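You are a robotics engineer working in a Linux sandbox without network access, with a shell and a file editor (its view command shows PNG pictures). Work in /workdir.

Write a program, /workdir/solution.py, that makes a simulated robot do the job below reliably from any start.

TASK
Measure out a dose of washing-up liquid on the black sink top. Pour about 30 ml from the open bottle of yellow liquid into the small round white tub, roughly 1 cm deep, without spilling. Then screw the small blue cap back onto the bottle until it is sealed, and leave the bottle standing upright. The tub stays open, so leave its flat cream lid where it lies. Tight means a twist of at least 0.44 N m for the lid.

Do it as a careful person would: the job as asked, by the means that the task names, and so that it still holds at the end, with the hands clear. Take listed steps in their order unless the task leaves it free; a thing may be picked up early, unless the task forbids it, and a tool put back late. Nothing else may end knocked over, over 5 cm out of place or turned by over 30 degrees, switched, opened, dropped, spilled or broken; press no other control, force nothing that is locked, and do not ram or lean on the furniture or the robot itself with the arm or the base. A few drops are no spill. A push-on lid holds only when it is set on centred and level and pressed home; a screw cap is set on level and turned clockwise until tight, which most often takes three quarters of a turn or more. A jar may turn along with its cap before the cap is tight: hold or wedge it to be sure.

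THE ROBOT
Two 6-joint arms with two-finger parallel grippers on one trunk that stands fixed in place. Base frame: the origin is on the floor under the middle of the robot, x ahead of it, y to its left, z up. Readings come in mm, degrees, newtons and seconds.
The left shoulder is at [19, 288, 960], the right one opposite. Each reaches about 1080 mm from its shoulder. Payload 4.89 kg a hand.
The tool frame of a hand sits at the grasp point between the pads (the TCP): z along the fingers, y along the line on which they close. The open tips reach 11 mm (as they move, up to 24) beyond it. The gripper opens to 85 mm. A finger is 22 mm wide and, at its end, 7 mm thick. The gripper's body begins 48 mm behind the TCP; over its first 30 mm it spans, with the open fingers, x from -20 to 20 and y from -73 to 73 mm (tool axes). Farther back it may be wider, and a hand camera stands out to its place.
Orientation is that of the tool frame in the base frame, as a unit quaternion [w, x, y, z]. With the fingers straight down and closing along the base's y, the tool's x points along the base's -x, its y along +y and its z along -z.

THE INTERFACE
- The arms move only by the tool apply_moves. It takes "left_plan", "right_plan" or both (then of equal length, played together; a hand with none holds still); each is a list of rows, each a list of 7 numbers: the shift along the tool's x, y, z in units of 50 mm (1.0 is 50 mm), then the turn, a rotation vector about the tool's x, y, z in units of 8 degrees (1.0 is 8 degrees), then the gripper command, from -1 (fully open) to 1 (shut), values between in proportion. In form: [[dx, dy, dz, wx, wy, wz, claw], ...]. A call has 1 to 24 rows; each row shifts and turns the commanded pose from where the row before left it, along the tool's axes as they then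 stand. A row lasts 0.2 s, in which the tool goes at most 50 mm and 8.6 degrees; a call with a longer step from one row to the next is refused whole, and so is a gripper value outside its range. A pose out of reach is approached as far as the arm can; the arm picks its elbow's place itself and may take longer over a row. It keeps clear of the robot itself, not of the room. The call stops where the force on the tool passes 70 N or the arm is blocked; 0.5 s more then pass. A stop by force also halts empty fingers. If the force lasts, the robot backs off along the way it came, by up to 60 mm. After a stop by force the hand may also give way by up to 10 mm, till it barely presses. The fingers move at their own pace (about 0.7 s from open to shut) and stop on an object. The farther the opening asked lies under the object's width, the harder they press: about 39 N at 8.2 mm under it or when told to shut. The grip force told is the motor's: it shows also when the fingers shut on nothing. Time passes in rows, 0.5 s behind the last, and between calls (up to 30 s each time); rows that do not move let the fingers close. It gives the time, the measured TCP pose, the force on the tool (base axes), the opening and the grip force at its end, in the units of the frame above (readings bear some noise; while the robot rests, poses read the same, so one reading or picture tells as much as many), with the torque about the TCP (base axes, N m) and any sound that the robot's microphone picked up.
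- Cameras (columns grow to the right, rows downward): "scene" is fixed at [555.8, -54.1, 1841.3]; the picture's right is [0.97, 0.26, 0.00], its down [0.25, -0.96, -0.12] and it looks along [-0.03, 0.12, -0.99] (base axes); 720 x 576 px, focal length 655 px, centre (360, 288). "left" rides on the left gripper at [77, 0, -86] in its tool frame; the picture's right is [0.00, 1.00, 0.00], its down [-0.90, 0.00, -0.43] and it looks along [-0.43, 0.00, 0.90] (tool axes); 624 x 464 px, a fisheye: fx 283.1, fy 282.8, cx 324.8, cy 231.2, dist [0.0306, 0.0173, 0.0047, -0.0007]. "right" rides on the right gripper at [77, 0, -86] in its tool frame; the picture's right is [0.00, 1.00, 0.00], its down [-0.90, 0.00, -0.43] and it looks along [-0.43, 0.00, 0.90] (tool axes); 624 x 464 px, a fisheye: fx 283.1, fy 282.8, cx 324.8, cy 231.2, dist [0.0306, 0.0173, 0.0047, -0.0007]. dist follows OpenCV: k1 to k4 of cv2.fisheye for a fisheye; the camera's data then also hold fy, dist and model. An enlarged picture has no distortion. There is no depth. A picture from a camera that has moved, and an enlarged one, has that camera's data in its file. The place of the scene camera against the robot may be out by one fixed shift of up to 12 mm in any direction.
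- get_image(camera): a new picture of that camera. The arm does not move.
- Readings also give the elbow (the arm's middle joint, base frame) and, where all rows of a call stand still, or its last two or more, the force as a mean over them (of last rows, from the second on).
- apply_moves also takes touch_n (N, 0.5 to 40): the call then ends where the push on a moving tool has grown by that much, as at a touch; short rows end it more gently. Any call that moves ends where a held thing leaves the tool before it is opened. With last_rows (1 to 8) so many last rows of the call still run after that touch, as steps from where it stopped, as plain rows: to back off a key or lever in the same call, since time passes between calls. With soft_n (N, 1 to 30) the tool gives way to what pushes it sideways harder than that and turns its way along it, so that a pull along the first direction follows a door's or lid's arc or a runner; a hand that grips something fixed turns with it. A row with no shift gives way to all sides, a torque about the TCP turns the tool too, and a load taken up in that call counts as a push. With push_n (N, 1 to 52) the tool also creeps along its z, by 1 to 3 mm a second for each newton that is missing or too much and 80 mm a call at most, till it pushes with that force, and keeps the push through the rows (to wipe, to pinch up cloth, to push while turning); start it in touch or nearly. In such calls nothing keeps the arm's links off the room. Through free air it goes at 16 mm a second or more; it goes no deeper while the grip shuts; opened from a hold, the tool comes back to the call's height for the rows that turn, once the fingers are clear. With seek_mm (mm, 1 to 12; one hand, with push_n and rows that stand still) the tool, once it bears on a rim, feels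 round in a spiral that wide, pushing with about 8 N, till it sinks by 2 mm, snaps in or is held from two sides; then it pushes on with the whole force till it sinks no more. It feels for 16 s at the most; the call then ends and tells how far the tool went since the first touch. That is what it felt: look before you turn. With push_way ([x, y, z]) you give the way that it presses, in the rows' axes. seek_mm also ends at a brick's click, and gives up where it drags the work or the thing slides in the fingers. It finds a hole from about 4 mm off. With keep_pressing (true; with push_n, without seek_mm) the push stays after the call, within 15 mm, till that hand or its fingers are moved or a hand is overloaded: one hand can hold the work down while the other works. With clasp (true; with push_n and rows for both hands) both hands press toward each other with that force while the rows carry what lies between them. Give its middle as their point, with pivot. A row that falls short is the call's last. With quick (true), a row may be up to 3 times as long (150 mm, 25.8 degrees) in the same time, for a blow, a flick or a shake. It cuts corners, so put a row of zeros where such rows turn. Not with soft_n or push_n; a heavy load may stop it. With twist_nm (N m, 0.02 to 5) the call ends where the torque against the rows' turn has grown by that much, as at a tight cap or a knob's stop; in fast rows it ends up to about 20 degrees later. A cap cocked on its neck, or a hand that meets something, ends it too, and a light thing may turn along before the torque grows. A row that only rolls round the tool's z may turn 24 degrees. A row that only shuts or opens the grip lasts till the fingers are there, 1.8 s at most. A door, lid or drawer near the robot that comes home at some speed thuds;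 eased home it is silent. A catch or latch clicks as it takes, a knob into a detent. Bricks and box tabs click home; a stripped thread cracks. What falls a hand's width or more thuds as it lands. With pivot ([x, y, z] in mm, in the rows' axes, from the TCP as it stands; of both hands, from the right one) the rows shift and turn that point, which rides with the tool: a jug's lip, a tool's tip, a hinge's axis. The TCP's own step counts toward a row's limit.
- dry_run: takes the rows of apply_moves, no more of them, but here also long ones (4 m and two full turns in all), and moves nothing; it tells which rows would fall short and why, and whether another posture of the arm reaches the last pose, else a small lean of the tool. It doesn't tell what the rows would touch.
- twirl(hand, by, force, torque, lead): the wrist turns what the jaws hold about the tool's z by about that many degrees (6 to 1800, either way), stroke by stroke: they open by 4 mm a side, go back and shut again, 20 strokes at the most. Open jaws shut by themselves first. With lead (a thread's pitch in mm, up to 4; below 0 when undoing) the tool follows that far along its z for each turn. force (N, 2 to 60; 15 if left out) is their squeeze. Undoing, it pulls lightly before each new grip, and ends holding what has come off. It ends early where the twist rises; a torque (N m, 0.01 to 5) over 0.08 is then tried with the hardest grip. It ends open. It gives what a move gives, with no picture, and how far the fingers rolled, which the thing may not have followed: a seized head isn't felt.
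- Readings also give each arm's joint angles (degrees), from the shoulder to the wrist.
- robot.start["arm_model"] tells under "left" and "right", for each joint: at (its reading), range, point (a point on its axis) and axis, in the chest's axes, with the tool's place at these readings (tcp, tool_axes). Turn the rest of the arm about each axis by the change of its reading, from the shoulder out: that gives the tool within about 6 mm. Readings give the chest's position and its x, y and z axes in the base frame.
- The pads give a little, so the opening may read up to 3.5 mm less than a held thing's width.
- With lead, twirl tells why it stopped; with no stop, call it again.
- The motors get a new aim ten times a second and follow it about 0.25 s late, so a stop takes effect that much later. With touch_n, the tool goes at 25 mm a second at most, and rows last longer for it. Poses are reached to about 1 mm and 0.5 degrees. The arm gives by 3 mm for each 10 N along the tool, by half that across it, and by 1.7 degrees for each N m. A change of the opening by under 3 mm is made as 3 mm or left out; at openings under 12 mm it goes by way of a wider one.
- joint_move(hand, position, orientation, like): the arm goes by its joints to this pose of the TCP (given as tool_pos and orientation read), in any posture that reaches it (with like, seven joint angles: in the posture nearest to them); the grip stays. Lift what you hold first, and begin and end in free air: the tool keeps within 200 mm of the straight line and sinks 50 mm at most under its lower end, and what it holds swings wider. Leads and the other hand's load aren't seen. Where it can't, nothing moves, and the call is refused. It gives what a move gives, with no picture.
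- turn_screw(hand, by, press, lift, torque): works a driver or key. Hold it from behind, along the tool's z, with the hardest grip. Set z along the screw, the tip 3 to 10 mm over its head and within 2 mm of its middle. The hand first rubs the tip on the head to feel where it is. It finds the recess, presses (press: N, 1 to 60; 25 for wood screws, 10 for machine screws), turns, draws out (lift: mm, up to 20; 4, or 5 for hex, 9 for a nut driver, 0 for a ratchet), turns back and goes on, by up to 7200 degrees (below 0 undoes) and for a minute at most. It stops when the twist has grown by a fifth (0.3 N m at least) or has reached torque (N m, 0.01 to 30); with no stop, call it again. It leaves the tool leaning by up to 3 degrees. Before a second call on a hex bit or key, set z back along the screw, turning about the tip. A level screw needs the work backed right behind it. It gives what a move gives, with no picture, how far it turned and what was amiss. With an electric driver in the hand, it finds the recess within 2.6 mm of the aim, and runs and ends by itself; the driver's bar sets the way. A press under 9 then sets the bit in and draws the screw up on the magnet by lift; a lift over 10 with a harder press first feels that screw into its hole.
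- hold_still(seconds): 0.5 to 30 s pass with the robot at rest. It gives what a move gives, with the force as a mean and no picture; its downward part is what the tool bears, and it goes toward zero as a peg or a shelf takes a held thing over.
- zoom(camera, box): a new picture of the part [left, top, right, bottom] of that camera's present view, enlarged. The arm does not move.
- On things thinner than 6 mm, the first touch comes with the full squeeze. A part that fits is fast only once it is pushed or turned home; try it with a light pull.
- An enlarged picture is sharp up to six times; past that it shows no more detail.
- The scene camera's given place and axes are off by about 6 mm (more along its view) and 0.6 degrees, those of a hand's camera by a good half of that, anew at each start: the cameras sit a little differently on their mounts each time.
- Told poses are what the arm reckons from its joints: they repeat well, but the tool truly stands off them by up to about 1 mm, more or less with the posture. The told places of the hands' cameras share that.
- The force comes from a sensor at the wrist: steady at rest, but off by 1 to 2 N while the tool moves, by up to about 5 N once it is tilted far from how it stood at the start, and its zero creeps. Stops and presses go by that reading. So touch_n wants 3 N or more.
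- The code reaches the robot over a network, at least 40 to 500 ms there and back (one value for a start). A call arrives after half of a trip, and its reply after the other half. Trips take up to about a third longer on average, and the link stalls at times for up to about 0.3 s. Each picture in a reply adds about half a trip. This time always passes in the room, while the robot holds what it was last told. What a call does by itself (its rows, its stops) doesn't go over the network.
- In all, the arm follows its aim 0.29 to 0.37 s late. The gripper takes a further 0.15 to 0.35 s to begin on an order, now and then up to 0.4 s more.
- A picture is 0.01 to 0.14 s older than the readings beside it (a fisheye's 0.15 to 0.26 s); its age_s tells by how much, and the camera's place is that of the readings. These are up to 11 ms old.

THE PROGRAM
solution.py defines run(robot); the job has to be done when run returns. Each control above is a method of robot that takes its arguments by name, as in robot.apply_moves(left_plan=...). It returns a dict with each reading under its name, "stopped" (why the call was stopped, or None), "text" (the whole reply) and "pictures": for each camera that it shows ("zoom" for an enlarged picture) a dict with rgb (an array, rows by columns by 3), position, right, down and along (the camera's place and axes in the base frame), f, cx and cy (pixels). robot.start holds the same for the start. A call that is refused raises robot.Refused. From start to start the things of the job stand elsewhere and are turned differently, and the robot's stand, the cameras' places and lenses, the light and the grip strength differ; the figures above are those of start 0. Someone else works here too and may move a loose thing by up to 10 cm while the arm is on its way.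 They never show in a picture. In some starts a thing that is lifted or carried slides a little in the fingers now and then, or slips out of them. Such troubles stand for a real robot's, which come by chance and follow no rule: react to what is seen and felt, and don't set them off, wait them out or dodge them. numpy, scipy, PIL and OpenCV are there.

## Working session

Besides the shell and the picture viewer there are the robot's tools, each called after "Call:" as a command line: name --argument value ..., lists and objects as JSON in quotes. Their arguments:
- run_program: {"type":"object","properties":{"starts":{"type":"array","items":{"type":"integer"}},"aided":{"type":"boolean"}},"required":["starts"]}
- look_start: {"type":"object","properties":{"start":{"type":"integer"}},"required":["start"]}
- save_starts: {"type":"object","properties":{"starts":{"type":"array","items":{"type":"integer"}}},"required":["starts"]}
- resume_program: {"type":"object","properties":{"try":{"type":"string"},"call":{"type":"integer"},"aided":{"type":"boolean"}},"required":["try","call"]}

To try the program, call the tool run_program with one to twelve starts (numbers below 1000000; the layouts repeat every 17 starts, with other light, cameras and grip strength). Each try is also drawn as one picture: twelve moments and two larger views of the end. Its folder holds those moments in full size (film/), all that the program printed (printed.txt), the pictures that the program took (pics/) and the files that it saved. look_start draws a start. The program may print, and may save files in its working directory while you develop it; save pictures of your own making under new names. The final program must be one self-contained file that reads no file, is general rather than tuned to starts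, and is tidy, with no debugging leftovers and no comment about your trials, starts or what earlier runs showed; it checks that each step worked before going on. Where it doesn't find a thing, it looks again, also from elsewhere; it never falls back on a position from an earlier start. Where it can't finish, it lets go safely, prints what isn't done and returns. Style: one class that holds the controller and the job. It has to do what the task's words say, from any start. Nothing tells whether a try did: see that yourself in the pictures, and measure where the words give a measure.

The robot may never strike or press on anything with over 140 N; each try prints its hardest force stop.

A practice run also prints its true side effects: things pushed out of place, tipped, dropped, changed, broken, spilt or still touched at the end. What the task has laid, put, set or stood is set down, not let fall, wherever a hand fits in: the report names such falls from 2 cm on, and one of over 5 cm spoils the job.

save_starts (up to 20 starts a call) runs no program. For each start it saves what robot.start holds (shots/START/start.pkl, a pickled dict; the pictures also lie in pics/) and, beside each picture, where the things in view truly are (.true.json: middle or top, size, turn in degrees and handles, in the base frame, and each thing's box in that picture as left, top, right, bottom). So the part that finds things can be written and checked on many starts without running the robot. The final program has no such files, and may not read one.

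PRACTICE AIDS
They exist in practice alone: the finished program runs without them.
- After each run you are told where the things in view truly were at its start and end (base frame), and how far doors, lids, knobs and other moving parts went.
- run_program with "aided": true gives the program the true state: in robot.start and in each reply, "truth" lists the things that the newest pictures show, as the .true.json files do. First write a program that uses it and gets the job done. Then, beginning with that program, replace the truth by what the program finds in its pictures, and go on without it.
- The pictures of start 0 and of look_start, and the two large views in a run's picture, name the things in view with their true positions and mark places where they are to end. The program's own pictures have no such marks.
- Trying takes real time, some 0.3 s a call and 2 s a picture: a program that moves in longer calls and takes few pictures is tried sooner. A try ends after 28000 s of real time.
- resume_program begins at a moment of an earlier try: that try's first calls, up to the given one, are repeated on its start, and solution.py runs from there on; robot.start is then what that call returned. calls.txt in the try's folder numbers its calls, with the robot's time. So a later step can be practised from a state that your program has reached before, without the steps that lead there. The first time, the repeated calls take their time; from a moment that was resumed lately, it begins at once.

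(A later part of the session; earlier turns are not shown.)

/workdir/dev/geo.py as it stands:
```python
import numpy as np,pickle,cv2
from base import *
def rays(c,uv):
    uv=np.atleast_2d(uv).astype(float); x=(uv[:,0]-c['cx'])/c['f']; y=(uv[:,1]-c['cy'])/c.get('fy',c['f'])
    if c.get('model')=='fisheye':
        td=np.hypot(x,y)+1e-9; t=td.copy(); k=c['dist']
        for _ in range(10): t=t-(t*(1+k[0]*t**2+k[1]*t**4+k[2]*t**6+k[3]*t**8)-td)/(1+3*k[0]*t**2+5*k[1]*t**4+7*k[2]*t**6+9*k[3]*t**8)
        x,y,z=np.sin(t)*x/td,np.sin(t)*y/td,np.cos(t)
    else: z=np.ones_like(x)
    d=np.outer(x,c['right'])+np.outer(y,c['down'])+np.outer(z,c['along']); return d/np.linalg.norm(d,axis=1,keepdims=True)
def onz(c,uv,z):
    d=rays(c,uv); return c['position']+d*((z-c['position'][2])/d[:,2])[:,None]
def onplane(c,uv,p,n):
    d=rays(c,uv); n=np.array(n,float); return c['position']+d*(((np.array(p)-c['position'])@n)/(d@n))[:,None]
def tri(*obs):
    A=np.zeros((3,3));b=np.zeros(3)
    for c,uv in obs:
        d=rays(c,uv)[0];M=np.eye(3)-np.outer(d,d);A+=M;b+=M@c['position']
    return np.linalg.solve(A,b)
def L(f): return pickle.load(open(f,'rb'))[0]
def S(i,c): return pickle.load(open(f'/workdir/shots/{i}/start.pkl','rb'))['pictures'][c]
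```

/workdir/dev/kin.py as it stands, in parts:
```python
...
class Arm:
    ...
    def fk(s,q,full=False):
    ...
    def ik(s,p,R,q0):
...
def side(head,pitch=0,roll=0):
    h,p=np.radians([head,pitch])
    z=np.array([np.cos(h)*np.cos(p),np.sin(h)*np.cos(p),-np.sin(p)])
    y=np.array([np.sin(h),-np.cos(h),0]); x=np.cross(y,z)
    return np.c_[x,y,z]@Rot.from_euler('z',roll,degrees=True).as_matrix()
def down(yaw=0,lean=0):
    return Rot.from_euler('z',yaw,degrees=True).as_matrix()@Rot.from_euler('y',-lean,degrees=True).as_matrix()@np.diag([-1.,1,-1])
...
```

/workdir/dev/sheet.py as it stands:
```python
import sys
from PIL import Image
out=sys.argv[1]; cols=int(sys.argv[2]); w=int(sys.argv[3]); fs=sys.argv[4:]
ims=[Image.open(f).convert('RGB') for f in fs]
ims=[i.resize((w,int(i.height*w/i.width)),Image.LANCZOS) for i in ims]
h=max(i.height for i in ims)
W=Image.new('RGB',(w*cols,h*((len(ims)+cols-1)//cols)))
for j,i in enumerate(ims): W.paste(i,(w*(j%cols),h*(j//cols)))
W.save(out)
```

View /workdir/pics/a.png

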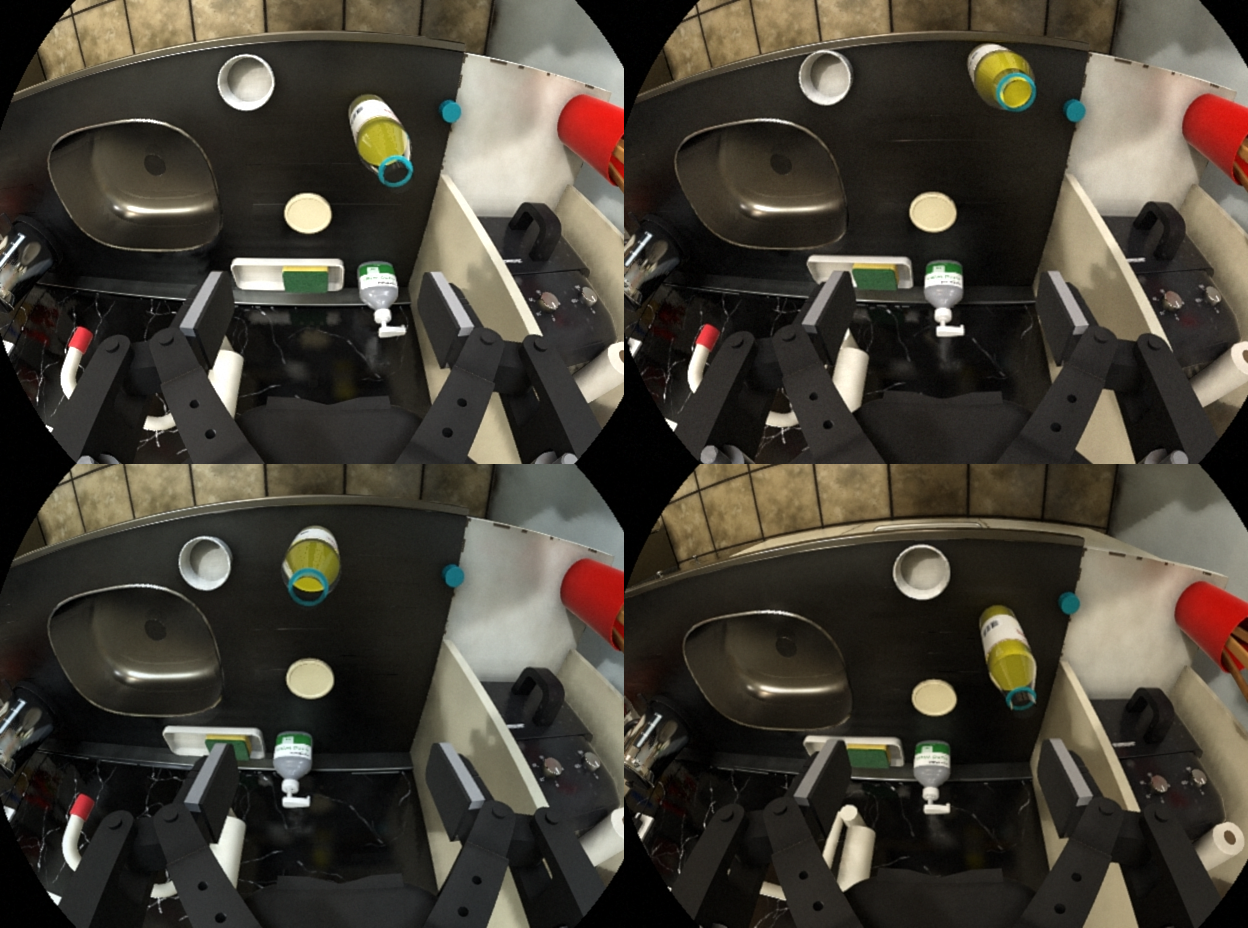

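```bash
cd /workdir; cat > dev/lay.py <<'E'
import pickle,json
import numpy as np
def truth(i):
    T={}
    for c in ['scene','left','right']:
        for t in json.load(open(f'/workdir/shots/{i}/pics/000_{c}.true.json'))['things']:
            n=t['name']
            if n=='lid': n='cap' if t['size'][0]<40 else 'lid'
            T.setdefault(n,t)
    return T
if __name__=='__main__':
  for i in range(17):
    s=pickle.load(open(f'/workdir/shots/{i}/start.pkl','rb')); T=truth(i)
    g=lambda n:[int(x) for x in T[n]['centre'][:2]] if n in T else None
    print(i,'bot',g('detergent bottle'),'tub',g('food tub'),'cap',g('cap'),'lid',g('lid'),'tap',g('kitchen tap lever'),'L',s['left_tool_pos'],'R',s['right_tool_pos'],s['chest axes'][0])
E
python dev/lay.py; python - <<'E'
import pickle
s=pickle.load(open('/workdir/shots/0/start.pkl','rb'))
print(s['arm_model']); print({k:v for k,v in s['pictures']['left'].items() if k!='rgb'})
E
```

```text
0 bot [511, -13] tub [714, -98] cap [570, 220] lid None tap [900, -219] L [447.3, 158.2, 1224.9] R [542.2, -268.2, 1202.2] [1.0, -0.0002, 0.0]
1 bot [695, 47] tub [566, -158] cap None lid None tap None L [410.1, 237.9, 1262.4] R [445.9, -161.1, 1243.5] [1.0, -0.0002, 0.0]
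2 bot [511, 34] tub [517, -193] cap [570, 170] lid None tap None L [431.7, 196.8, 1254.5] R [452.8, -139.7, 1231.1] [1.0, -0.0002, 0.0]
3 bot [670, -122] tub [569, -87] cap None lid None tap None L [378.0, 90.6, 1262.7] R [469.1, -306.4, 1219.4] [1.0, 0.0, 0.0]
4 bot [696, 108] tub [561, -165] cap [570, 170] lid None tap None L [432.6, 195.3, 1256.2] R [362.4, -138.3, 1275.5] [1.0, 0.0, 0.0]
5 bot [632, 22] tub [570, -122] cap [570, 220] lid None tap None L [492.6, 265.5, 1217.3] R [440.1, -177.3, 1234.8] [1.0, 0.0, 0.0]
6 bot [715, 114] tub [696, -179] cap [620, 170] lid None tap None L [596.3, 322.3, 1171.6] R [443.2, -170.0, 1237.3] [1.0, 0.0, 0.0]
7 bot [537, -36] tub [548, -192] cap [570, 170] lid None tap None L [438.7, 178.9, 1220.2] R [485.6, -279.5, 1223.0] [1.0, -0.0002, 0.0]
8 bot [681, 90] tub [531, -165] cap [570, 170] lid None tap None L [426.9, 206.9, 1242.9] R [378.9, -83.3, 1240.3] [1.0, 0.0, 0.0]
9 bot [751, 106] tub [612, -66] cap [520, 220] lid None tap None L [537.9, 379.3, 1181.5] R [452.4, -142.1, 1232.0] [1.0, -0.0002, 0.0]
10 bot [674, 32] tub [575, -173] cap [570, 170] lid [770, -50] tap [900, -269] L [497.4, 256.7, 1213.1] R [552.7, -226.3, 1177.3] [1.0, -0.0002, 0.0]
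11 bot [659, 57] tub [573, -57] cap [620, 170] lid None tap None L [484.3, 281.8, 1255.0] R [441.4, -171.8, 1253.7] [1.0, -0.0002, 0.0]
12 bot [670, 69] tub [656, -98] cap [620, 170] lid None tap [950, -269] L [509.4, 233.8, 1207.7] R [556.2, -237.5, 1184.2] [1.0, -0.0002, 0.0]
13 bot [655, 154] tub [637, -171] cap [570, 170] lid None tap None L [422.7, 215.4, 1248.3] R [373.6, -105.6, 1263.8] [1.0, 0.0, 0.0]
14 bot [583, 44] tub [531, -127] cap [570, 170] lid None tap None L [509.4, 234.3, 1191.6] R [366.3, -128.2, 1276.4] [1.0, -0.0002, 0.0]
15 bot [610, -42] tub [808, -152] cap [570, 170] lid None tap None L [441.6, 173.8, 1229.8] R [437.3, -181.7, 1253.7] [1.0, -0.0002, 0.0]
16 bot [606, 82] tub [465, -69] cap [520, 220] lid None tap None L [502.3, 248.5, 1174.6] R [374.7, -101.2, 1237.0] [1.0, -0.0002, 0.0]
{'left': {'at': [17.39, -4.79, 0.0, 82.54, 77.78, 89.97, 17.41], 'range': [[-170.0, 170.0], [-95.0, 112.0], [0.0, 0.0], [2.0, 164.0], [-66.0, 273.0], [-170.0, 170.0], [-175.0, 175.0]], 'point': [[60.0, 420.0, 0.0], [18.8, 288.3, 0.0], [18.8, 288.3, 0.0], [24.0, 423.9, 423.5], [389.6, 309.5, 506.7], [351.6, 188.3, 506.7], [447.1, 158.3, 406.8]], 'axis': [[0.0, 0.0, -1.0], [0.2988, 0.9543, 0.0], [0.0, 0.0, 0.0], [0.2988, 0.9543, 0.0], [-0.2988, -0.9543, 0.0], [0.9543, -0.2988, 0.0006], [-0.0004, 0.0007, 1.0]], 'slides': [False, False, False, False, False, False, False], 'tcp': [447.2, 158.2, 264.8], 'tool_axes': [[-1.0, -0.0004, -0.0004], [-0.0004, 1.0, -0.0007], [0.0004, -0.0007, -1.0]]}, 'right': {'at': [2.11, -0.03, 0.0, 81.33, 81.29, 90.01, 2.13], 'range': [[-170.0, 170.0], [-95.0, 112.0], [0.0, 0.0], [2.0, 164.0], [-66.0, 273.0], [-170.0, 170.0], [-175.0, 175.0]], 'point': [[60.0, -420.0, 0.0], [54.9, -282.1, 0.0], [54.9, -282.1, 0.0], [59.5, -413.0, 425.0], [446.8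, -398.8, 484.3], [442.1, -271.9, 484.3], [542.0, -268.2, 384.3]], 'axis': [[0.0, 0.0, 1.0], [-0.0368, 0.9993, 0.0], [0.0, 0.0, 0.0], [-0.0368, 0.9993, 0.0], [0.0368, -0.9993, 0.0], [-0.9993, -0.0368, 0.0002], [-0.0002, -0.0001, -1.0]], 'slides': [False, False, False, False, False, False, False], 'tcp': [542.0, -268.2, 242.2], 'tool_axes': [[-1.0, 0.0004, 0.0002], [0.0004, 1.0, -0.0001], [-0.0002, -0.0001, -1.0]]}}
{'position': array([ 370.7,  157.5, 1310.2]), 'right': array([-5.0e-04,  1.0e+00, -1.3e-03]), 'down': array([0.9026, 0.001 , 0.4305]), 'along': array([ 0.4305, -0.001 , -0.9026]), 'f': 283.1, 'cx': 324.8, 'cy': 231.2, 'fy': 282.8, 'dist': array([ 0.0306,  0.0173,  0.0047, -0.0007]), 'model': 'fisheye', 'age_s': 0.251}
```

```bash
cd /workdir; python dev/sheet.py pics/a.png 3 520 runs/007_start14/{far,pre0,pre,g0,g1,g2,g3,r4,r6}.png
```

```text
(no output)
```

View /workdir/pics/a.png

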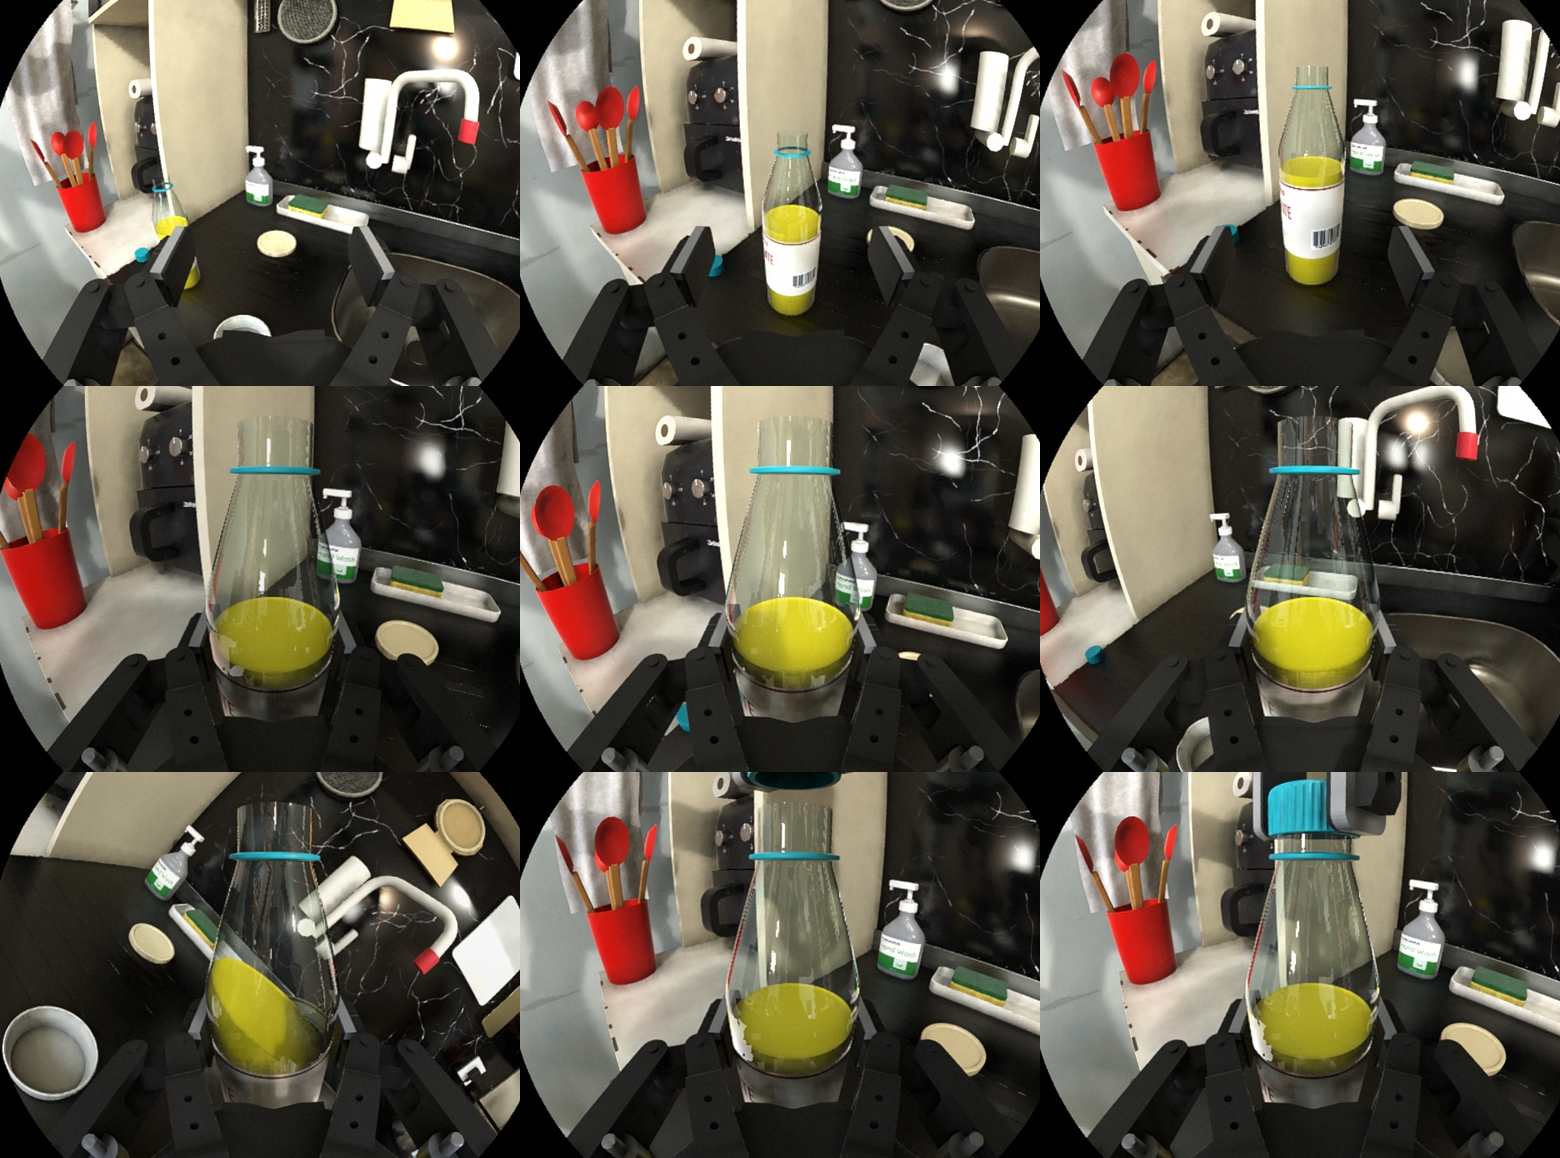

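```bash
cd /workdir; python dev/sheet.py pics/a.png 3 520 runs/007_start14/{c0,c2,c4,c6,c7}.png runs/007_start2/c31.png runs/008_start2/c31.png runs/007_start7/c0.png runs/007_start11/c4.png; grep -h '##' runs/007_start*/printed.txt runs/008*/printed.txt | grep -E 'g[0-6] |c2|c3|c4|strokes' | cut -c1-260; grep -h -i 'bot' runs/006*/printed.txt | cut -c1-200 | head
```

```text
## g0 17.5 bot [-11.6  -0.2  -0.5] 0 -169.0 [659.  57. 934.] 56.3 33.5
## g1 19.5 bot [-11.    0.7  -0.6] 1 -169.0 [659.  56. 993.] 56.3 33.9
## g2 22.5 bot [-11.1   0.2  -0.1] 0 176.0 [ 593. -148.  995.] 56.3 33.9
## g3 25.7 bot [-12.   -0.7  -0.8] 45 -177.0 [ 595. -156.  997.] 56.0 32.0
## g4 29.1 bot [-11.5   0.4  -1. ] 1 178.0 [ 593. -148.  994.] 56.0 31.8
## g5 33.7 bot [-16.2   0.2  -1.3] 1 -150.0 [628.  29. 990.] 55.7 31.3
## g6 38.6 bot [-17.2  -0.1  -0.8] 1 -150.0 [629.  30. 934.] 55.7 31.1
## c2 45.1 cap [-0.3  0.6 16.9] 0 [620. 171. 838.] 31.7
## c30 46.3 cap [-0.1  0.4 16.6] 0 [620. 171. 864.] 31.7
## c31 47.9 cap [-1.   0.4 16.5] 0 [621. 171. 943.] 31.7
## c32 50.1 cap [-0.2  0.1 17. ] 0 [ 620.  170. 1058.] 31.7
## c4 52.5 cap [-0.8 -0.3 16.7] 0 [ 630.   29. 1059.] 31.7
## g0 17.1 bot [-10.3   0.2  -1.4] 0 -156.0 [583.  43. 934.] 57.2 36.9
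## g1 19.3 bot [-10.2   0.4  -0.6] 1 -156.0 [583.  43. 995.] 57.2 36.3
## g2 22.8 bot [-10.2  -0.3  -1. ] 0 -171.0 [ 550. -217.  995.] 57.2 36.6
## g3 26.0 bot [-11.    0.   -0.7] 45 -169.0 [ 553. -225.  998.] 57.2 36.5
## g4 29.2 bot [-10.4  -0.6  -0.8] 0 -171.0 [ 551. -217.  995.] 57.2 36.0
## g5 34.3 bot [-10.    0.3  -0.8] 0 -141.0 [580.  30. 993.] 57.2 36.5
## g6 39.5 bot [-10.3  -0.7  -0.5] 0 -141.0 [580.  30. 934.] 57.2 36.7
## c2 45.4 cap [ 0.1 -0.4 16.8] 0 [570. 170. 838.] 31.7
## c30 46.5 cap [ 0.5 -0.8 16.6] 0 [569. 169. 864.] 31.7
## c31 48.2 cap [ 0.3 -0.6 16.6] 0 [570. 169. 943.] 31.7
## c32 50.2 cap [ 0.2 -0.2 17.2] 0 [ 570.  171. 1058.] 31.7
## c4 52.5 cap [-0.2 -0.2 16.8] 0 [ 580.   30. 1058.] 31.7
## g0 19.4 bot [-11.8   0.6  -1. ] 0 -144.0 [511.  34. 934.] 57.2 44.0
## g1 21.7 bot [-11.5   0.1  -0.8] 0 -144.0 [510.  34. 993.] 57.2 43.5
## g2 26.2 bot [-11.3   0.6  -0.5] 0 -159.0 [ 536. -284.  993.] 57.2 43.2
## g3 29.9 bot [-11.9   0.1  -1.1] 45 -161.0 [ 538. -292.  996.] 57.2 43.8
## g4 33.5 bot [-11.7   0.4  -1.4] 1 -159.0 [ 536. -284.  993.] 57.2 43.8
## g5 40.3 bot [-12.7   0.4  -1.6] 0 -126.0 [580.  29. 993.] 56.8 41.0
## g6 46.0 bot [-12.3  -0.1  -1.1] 0 -126.0 [580.  30. 934.] 56.8 41.6
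## c2 53.0 cap [-0.2  0.3 17.1] 0 [570. 170. 838.] 31.7
## c30 54.6 cap [ 0.2  0.2 16.6] 1 [570. 170. 863.] 31.7
## c31 56.7 cap [ -3.8  65.  121.4] 179 [573. 235. 839.] 0.0
## g0 19.4 bot [-11.1  -0.1   0.9] 0 -178.0 [537. -35. 934.] 57.6 35.7
## g1 21.7 bot [-11.    0.1   0.3] 1 -178.0 [537. -36. 994.] 57.6 35.8
## g2 25.5 bot [-10.9   0.2   0.9] 1 167.0 [ 570. -282.  995.] 57.6 35.5
## g3 29.0 bot [-10.8  -0.2   0.6] 46 174.0 [ 572. -289.  998.] 57.6 35.7
## g4 32.6 bot [-10.9  -0.4   1. ] 1 166.0 [ 570. -281.  995.] 57.6 35.9
## g5 39.1 bot [-13.6   0.2   0.6] 0 -159.0 [581.  30. 992.] 57.2 33.8
## g6 44.6 bot [-13.3  -0.1  -0.1] 0 -159.0 [581.  30. 934.] 57.2 34.1
## c2 51.8 cap [ 0.8 -0.1 17.1] 1 [570. 170. 838.] 31.6
## c30 53.4 cap [ 0.2  0.3 16.6] 1 [569. 170. 863.] 31.6
## c31 55.5 cap [ 0.7  0.2 17.2] 1 [569. 170. 943.] 31.6
## c32 57.9 cap [-0.2  0.2 16.7] 0 [ 570.  170. 1058.] 31.6
## c4 60.6 cap [ 0.2  0.4 17. ] 1 [ 581.   30. 1058.] 31.6
## c2 53.2 cap [-0.1  0.  16.8] 0 [570. 170. 838.] 31.7 20.9
## c30 54.8 cap [-0.4 -0.4 16.4] 0 [570. 169. 864.] 31.7 21.1
## c31 56.6 cap [ 38.  -62.5 112.8] 87 [532. 107. 847.] 29.7 0.0
## c32 59.0 cap [ 32.8 -55.1 228.8] 90 [538. 114. 846.] 30.4 0.0
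## c4 61.9 cap [ 41.3  83.1 228.7] 90 [538. 114. 846.] 30.4 0.1
s {'name': 'detergent bottle', 'centre': [674.0, 32.0, 934.0], 'size': [58.0, 58.0, 208.0], 'yaw': 73.0, 'tilt': 0, 'foot_top_z': [830.0, 1038.0]}
g {'name': 'detergent bottle', 'centre': [614.0, -11.0, 934.0], 'size': [58.0, 58.0, 208.0], 'yaw': 78.0, 'tilt': 1, 'foot_top_z': [830.0, 1039.0]}
b {'name': 'detergent bottle', 'centre': [614.0, -11.0, 934.0], 'size': [58.0, 58.0, 208.0], 'yaw': 78.0, 'tilt': 1, 'foot_top_z': [830.0, 1039.0]}
c {'name': 'detergent bottle', 'centre': [614.0, -11.0, 934.0], 'size': [58.0, 58.0, 208.0], 'yaw': 78.0, 'tilt': 1, 'foot_top_z': [830.0, 1039.0]}
d {'name': 'detergent bottle', 'centre': [614.0, -11.0, 934.0], 'size': [58.0, 58.0, 208.0], 'yaw': 78.0, 'tilt': 1, 'foot_top_z': [830.0, 1039.0]}
e {'name': 'detergent bottle', 'centre': [614.0, -11.0, 934.0], 'size': [58.0, 58.0, 208.0], 'yaw': 78.0, 'tilt': 1, 'foot_top_z': [830.0, 1039.0]}
```

View /workdir/pics/a.png

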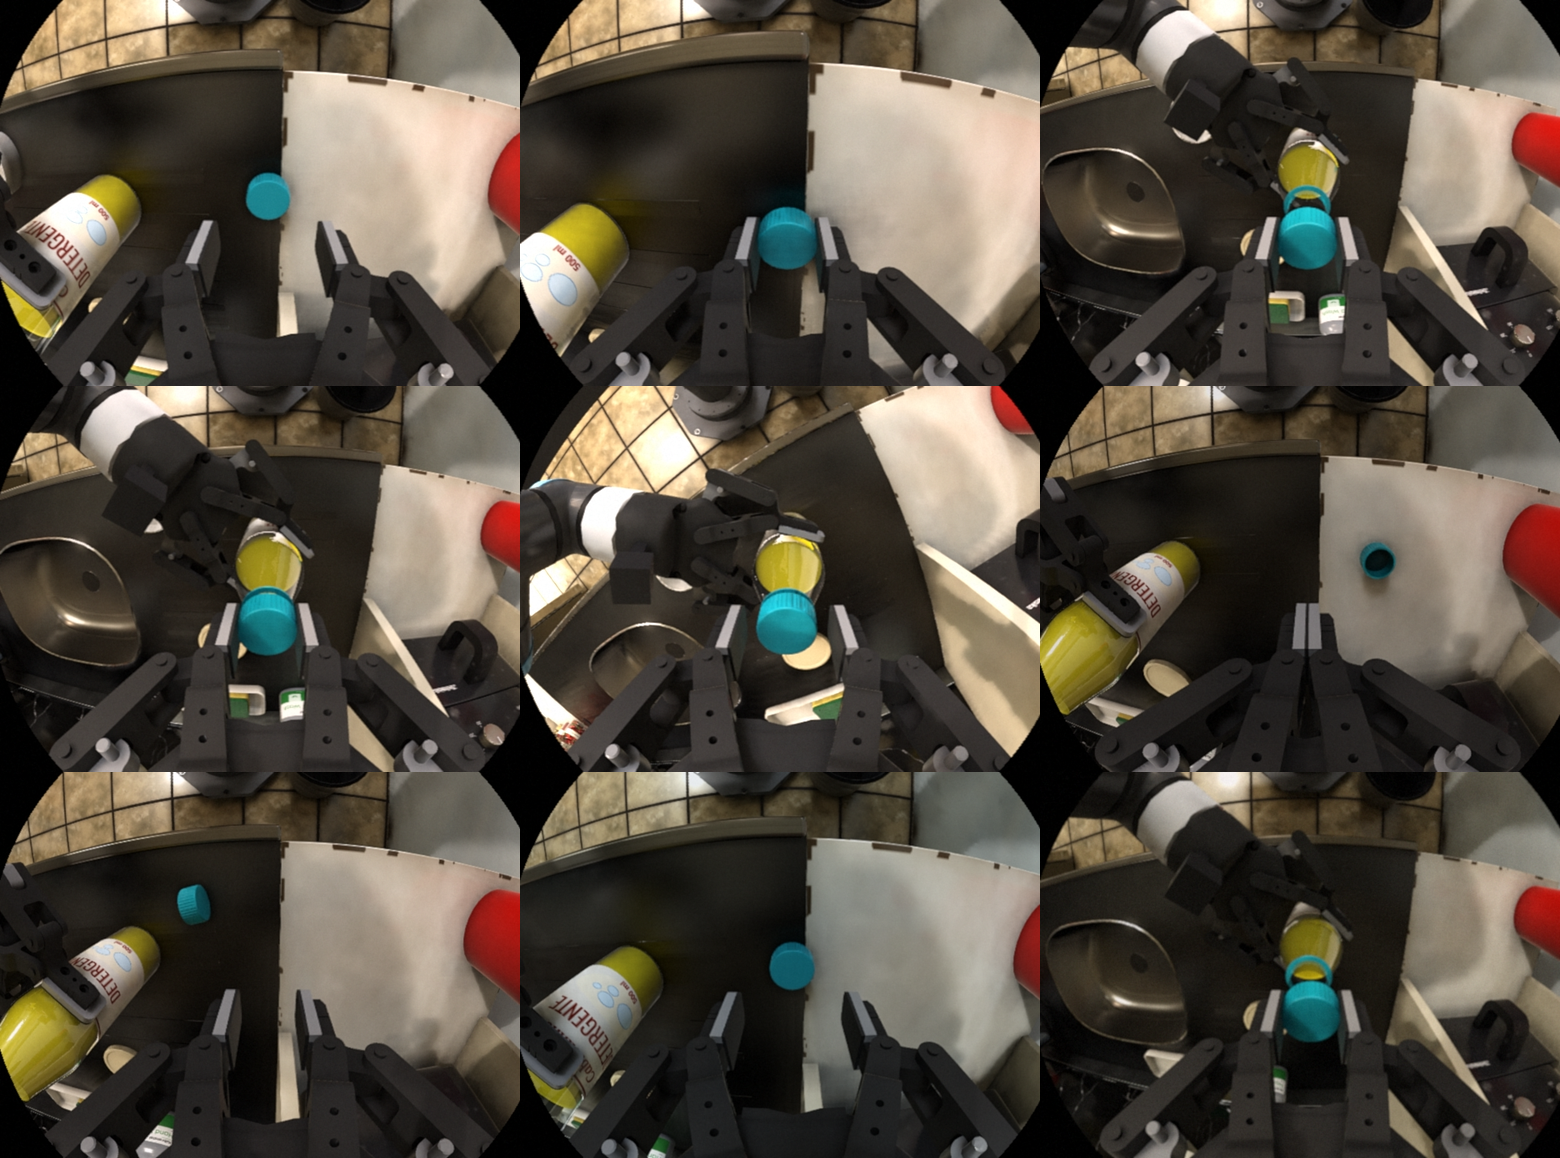

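```bash
cd /workdir/dev; cat > t0.py <<'E'
from geo import *
from kin import Arm
st=pickle.load(open('../shots/0/start.pkl','rb')); a=Arm(st,'right')
q0,e=a.ik(np.array([400,-250,1200.]),down(),a.at); print(q0,e)
for p,h in [((480,-200,1080),30),((480,-200,1150),30),((470,-230,1150),20),((450,-180,1150),30)]:
    q1,e=a.ik(np.array(p,float),side(h),[10,10,0,115,55,-70,0]); print(p,h,q1,e)
    for s in np.linspace(0,1,7):
        t,R,P,_=a.fk(q0+(q1-q0)*s,True); print('   ',t,R[:,2]*100,P[4],P[5])
c=S(0,'scene')
print(onz(c,[(537,95),(545,110),(560,70)],930), onz(c,[(537,95),(545,110),(560,70)],980))
c=L('../runs/007_start14/survey.pkl'); c2=L('../runs/007_start14/c4.pkl')
print(tri((c,(525,203)),(c2,(1475*1.2-1248,226*1.2))))
E
python t0.py; grep -h -A2 'strokes' ../runs/007_start14/printed.txt | cut -c1-900; cat ../runs/007_start14/calls.txt | tail -8 | cut -c1-200; ls ../runs/007_start14/pics | tail -5
```

```text
[  6.  -17.6   0.   96.3  78.7  90.    5.9] 0.0016634643435403749
(480, -200, 1080) 30 [ -9.9 -22.3   0.  138.6  26.2 -50.1  -0. ] 0.0045704837750987085
    [ 400. -250. 1200.] [   0.    0. -100.] [ 313.7 -386.7 1442.1] [ 300.5 -260.4 1442.1]
    [ 341.7 -173.6 1157.4] [-26.   38.2 -88.7] [ 315.5 -398.4 1397.9] [ 308.2 -271.7 1397.9]
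    [ 312.3 -107.1 1159.5] [-35.1  72.4 -59.4] [ 312.1 -410.3 1353.3] [ 310.7 -283.3 1353.3]
    [ 328.2  -67.8 1179.5] [-20.9  94.8 -24.1] [ 303.6 -421.7 1308.7] [ 308.  -294.7 1308.7]
    [ 381.9  -69.4 1185.1] [13.2 99.1  2.9] [ 289.9 -431.8 1264.6] [ 300.2 -305.3 1264.6]
    [ 445.  -116.4 1153.1] [54.4 83.1 11.6] [ 271.4 -440.2 1221.5] [ 287.5 -314.2 1221.6]
    [ 480. -200. 1080.] [86.6 50.   0. ] [ 248.4 -446.1 1180. ] [ 270.3 -321.  1180. ]
(480, -200, 1150) 30 [ -9.9 -26.8   0.  130.   13.2 -50.1  -0. ] 0.00024288260123254664
    [ 400. -250. 1200.] [   0.    0. -100.] [ 313.7 -386.7 1442.1] [ 300.5 -260.4 1442.1]
    [ 334.9 -174.  1170.4] [-26.   38.2 -88.7] [ 308.7 -398.8 1410.9] [ 301.4 -272.  1410.9]
    [ 301.4 -107.2 1185.5] [-35.1  72.4 -59.4] [ 301.3 -410.4 1379.2] [ 299.8 -283.4 1379.2]
    [ 316.1  -67.3 1218. ] [-20.9  94.8 -24.1] [ 291.4 -421.2 1347.1] [ 295.9 -294.3 1347.2]
    [ 371.3  -68.6 1235.4] [13.2 99.1  2.9] [ 279.3 -431.  1314.8] [ 289.6 -304.4 1314.8]
    [ 438.4 -115.5 1214. ] [54.4 83.1 11.6] [ 264.9 -439.3 1282.4] [ 281.  -313.4 1282.4]
    [ 480. -200. 1150.] [86.6 50.   0. ] [ 248.4 -446.1 1250. ] [ 270.3 -321.  1250. ]
(470, -230, 1150) 20 [ -8.8 -31.3   0.  132.1  10.7 -61.2  -0. ] 0.0004766716492393373
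    [ 400. -250. 1200.] [   0.    0. -100.] [ 313.7 -386.7 1442.1] [ 300.5 -260.4 1442.1]
    [ 328.8 -166.2 1174.4] [-26.   41.1 -87.4] [ 303.  -398.3 1411.8] [ 295.2 -271.6 1411.8]
    [ 294.2  -95.3 1197.1] [-33.3  76.5 -55.2] [ 290.4 -409.  1380.7] [ 288.  -282.  1380.7]
    [ 313.1  -57.8 1235.6] [-15.2  97.3 -17.6] [ 276.  -418.5 1348.8] [ 279.1 -291.5 1348.9]
    [ 373.7  -68.8 1252.5] [22.8 96.9  9.4] [ 259.9 -426.7 1316.4] [ 268.4 -300.  1316.4]
    [ 440.2 -130.5 1223.7] [65.4 74.1 15.2] [ 242.2 -433.3 1283.4] [ 256.2 -307.1 1283.4]
    [ 470. -230. 1150.] [94.  34.2  0. ] [ 223.1 -438.3 1250. ] [ 242.5 -312.8 1250. ]
(450, -180, 1150) 30 [ -4.8 -30.3   0.  131.7  11.3 -55.1  -0. ] 0.00016381709291070546
    [ 400. -250. 1200.] [   0.    0. -100.] [ 313.7 -386.7 1442.1] [ 300.5 -260.4 1442.1]
    [ 326.9 -167.  1172.4] [-26.5  39.2 -88.1] [ 304.  -395.5 1411.6] [ 294.7 -268.8 1411.6]
    [ 286.   -95.6 1191.1] [-36.2  73.3 -57.5] [ 292.4 -403.6 1380.3] [ 287.2 -276.7 1380.4]
    [ 295.2  -52.9 1226.5] [-22.1  95.2 -21.2] [ 279.2 -411.1 1348.4] [ 277.9 -284.1 1348.5]
    [ 347.   -52.  1243.7] [12.4 99.1  5.9] [ 264.2 -417.6 1316. ] [ 267.  -290.7 1316. ]
    [ 411.5  -96.9 1218.8] [54.2 83.  13.3] [ 247.7 -423.2 1283.1] [ 254.4 -296.4 1283.2]
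    [ 450. -180. 1150.] [86.6 50.   0. ] [ 229.6 -427.5 1250. ] [ 240.3 -301.  1250. ]
[[703.6 392.3 930. ]
 [719.9 373.1 930. ]
 [727.5 438.1 930. ]] [[695.5 367.8 980. ]
 [710.9 349.7 980. ]
 [718.1 411.1 980. ]]
[ 536.1   82.5 1124.3]
strokes: 4
stopped: the twist at the wrist rose to the torque asked for
## r7 84.1 bot [-10.3  -0.4  -1.8] 0 -149.0 [579.  29. 934.] 55.6 36.8
41 52.6 s get_image
42 52.7 s get_image
43 56.2 s apply_moves
44 56.2 s get_image
45 56.4 s get_image
46 84.1 s twirl
47 84.2 s get_image
48 84.3 s get_image
054_left.png
057_right.json
057_right.png
058_left.json
058_left.png
```

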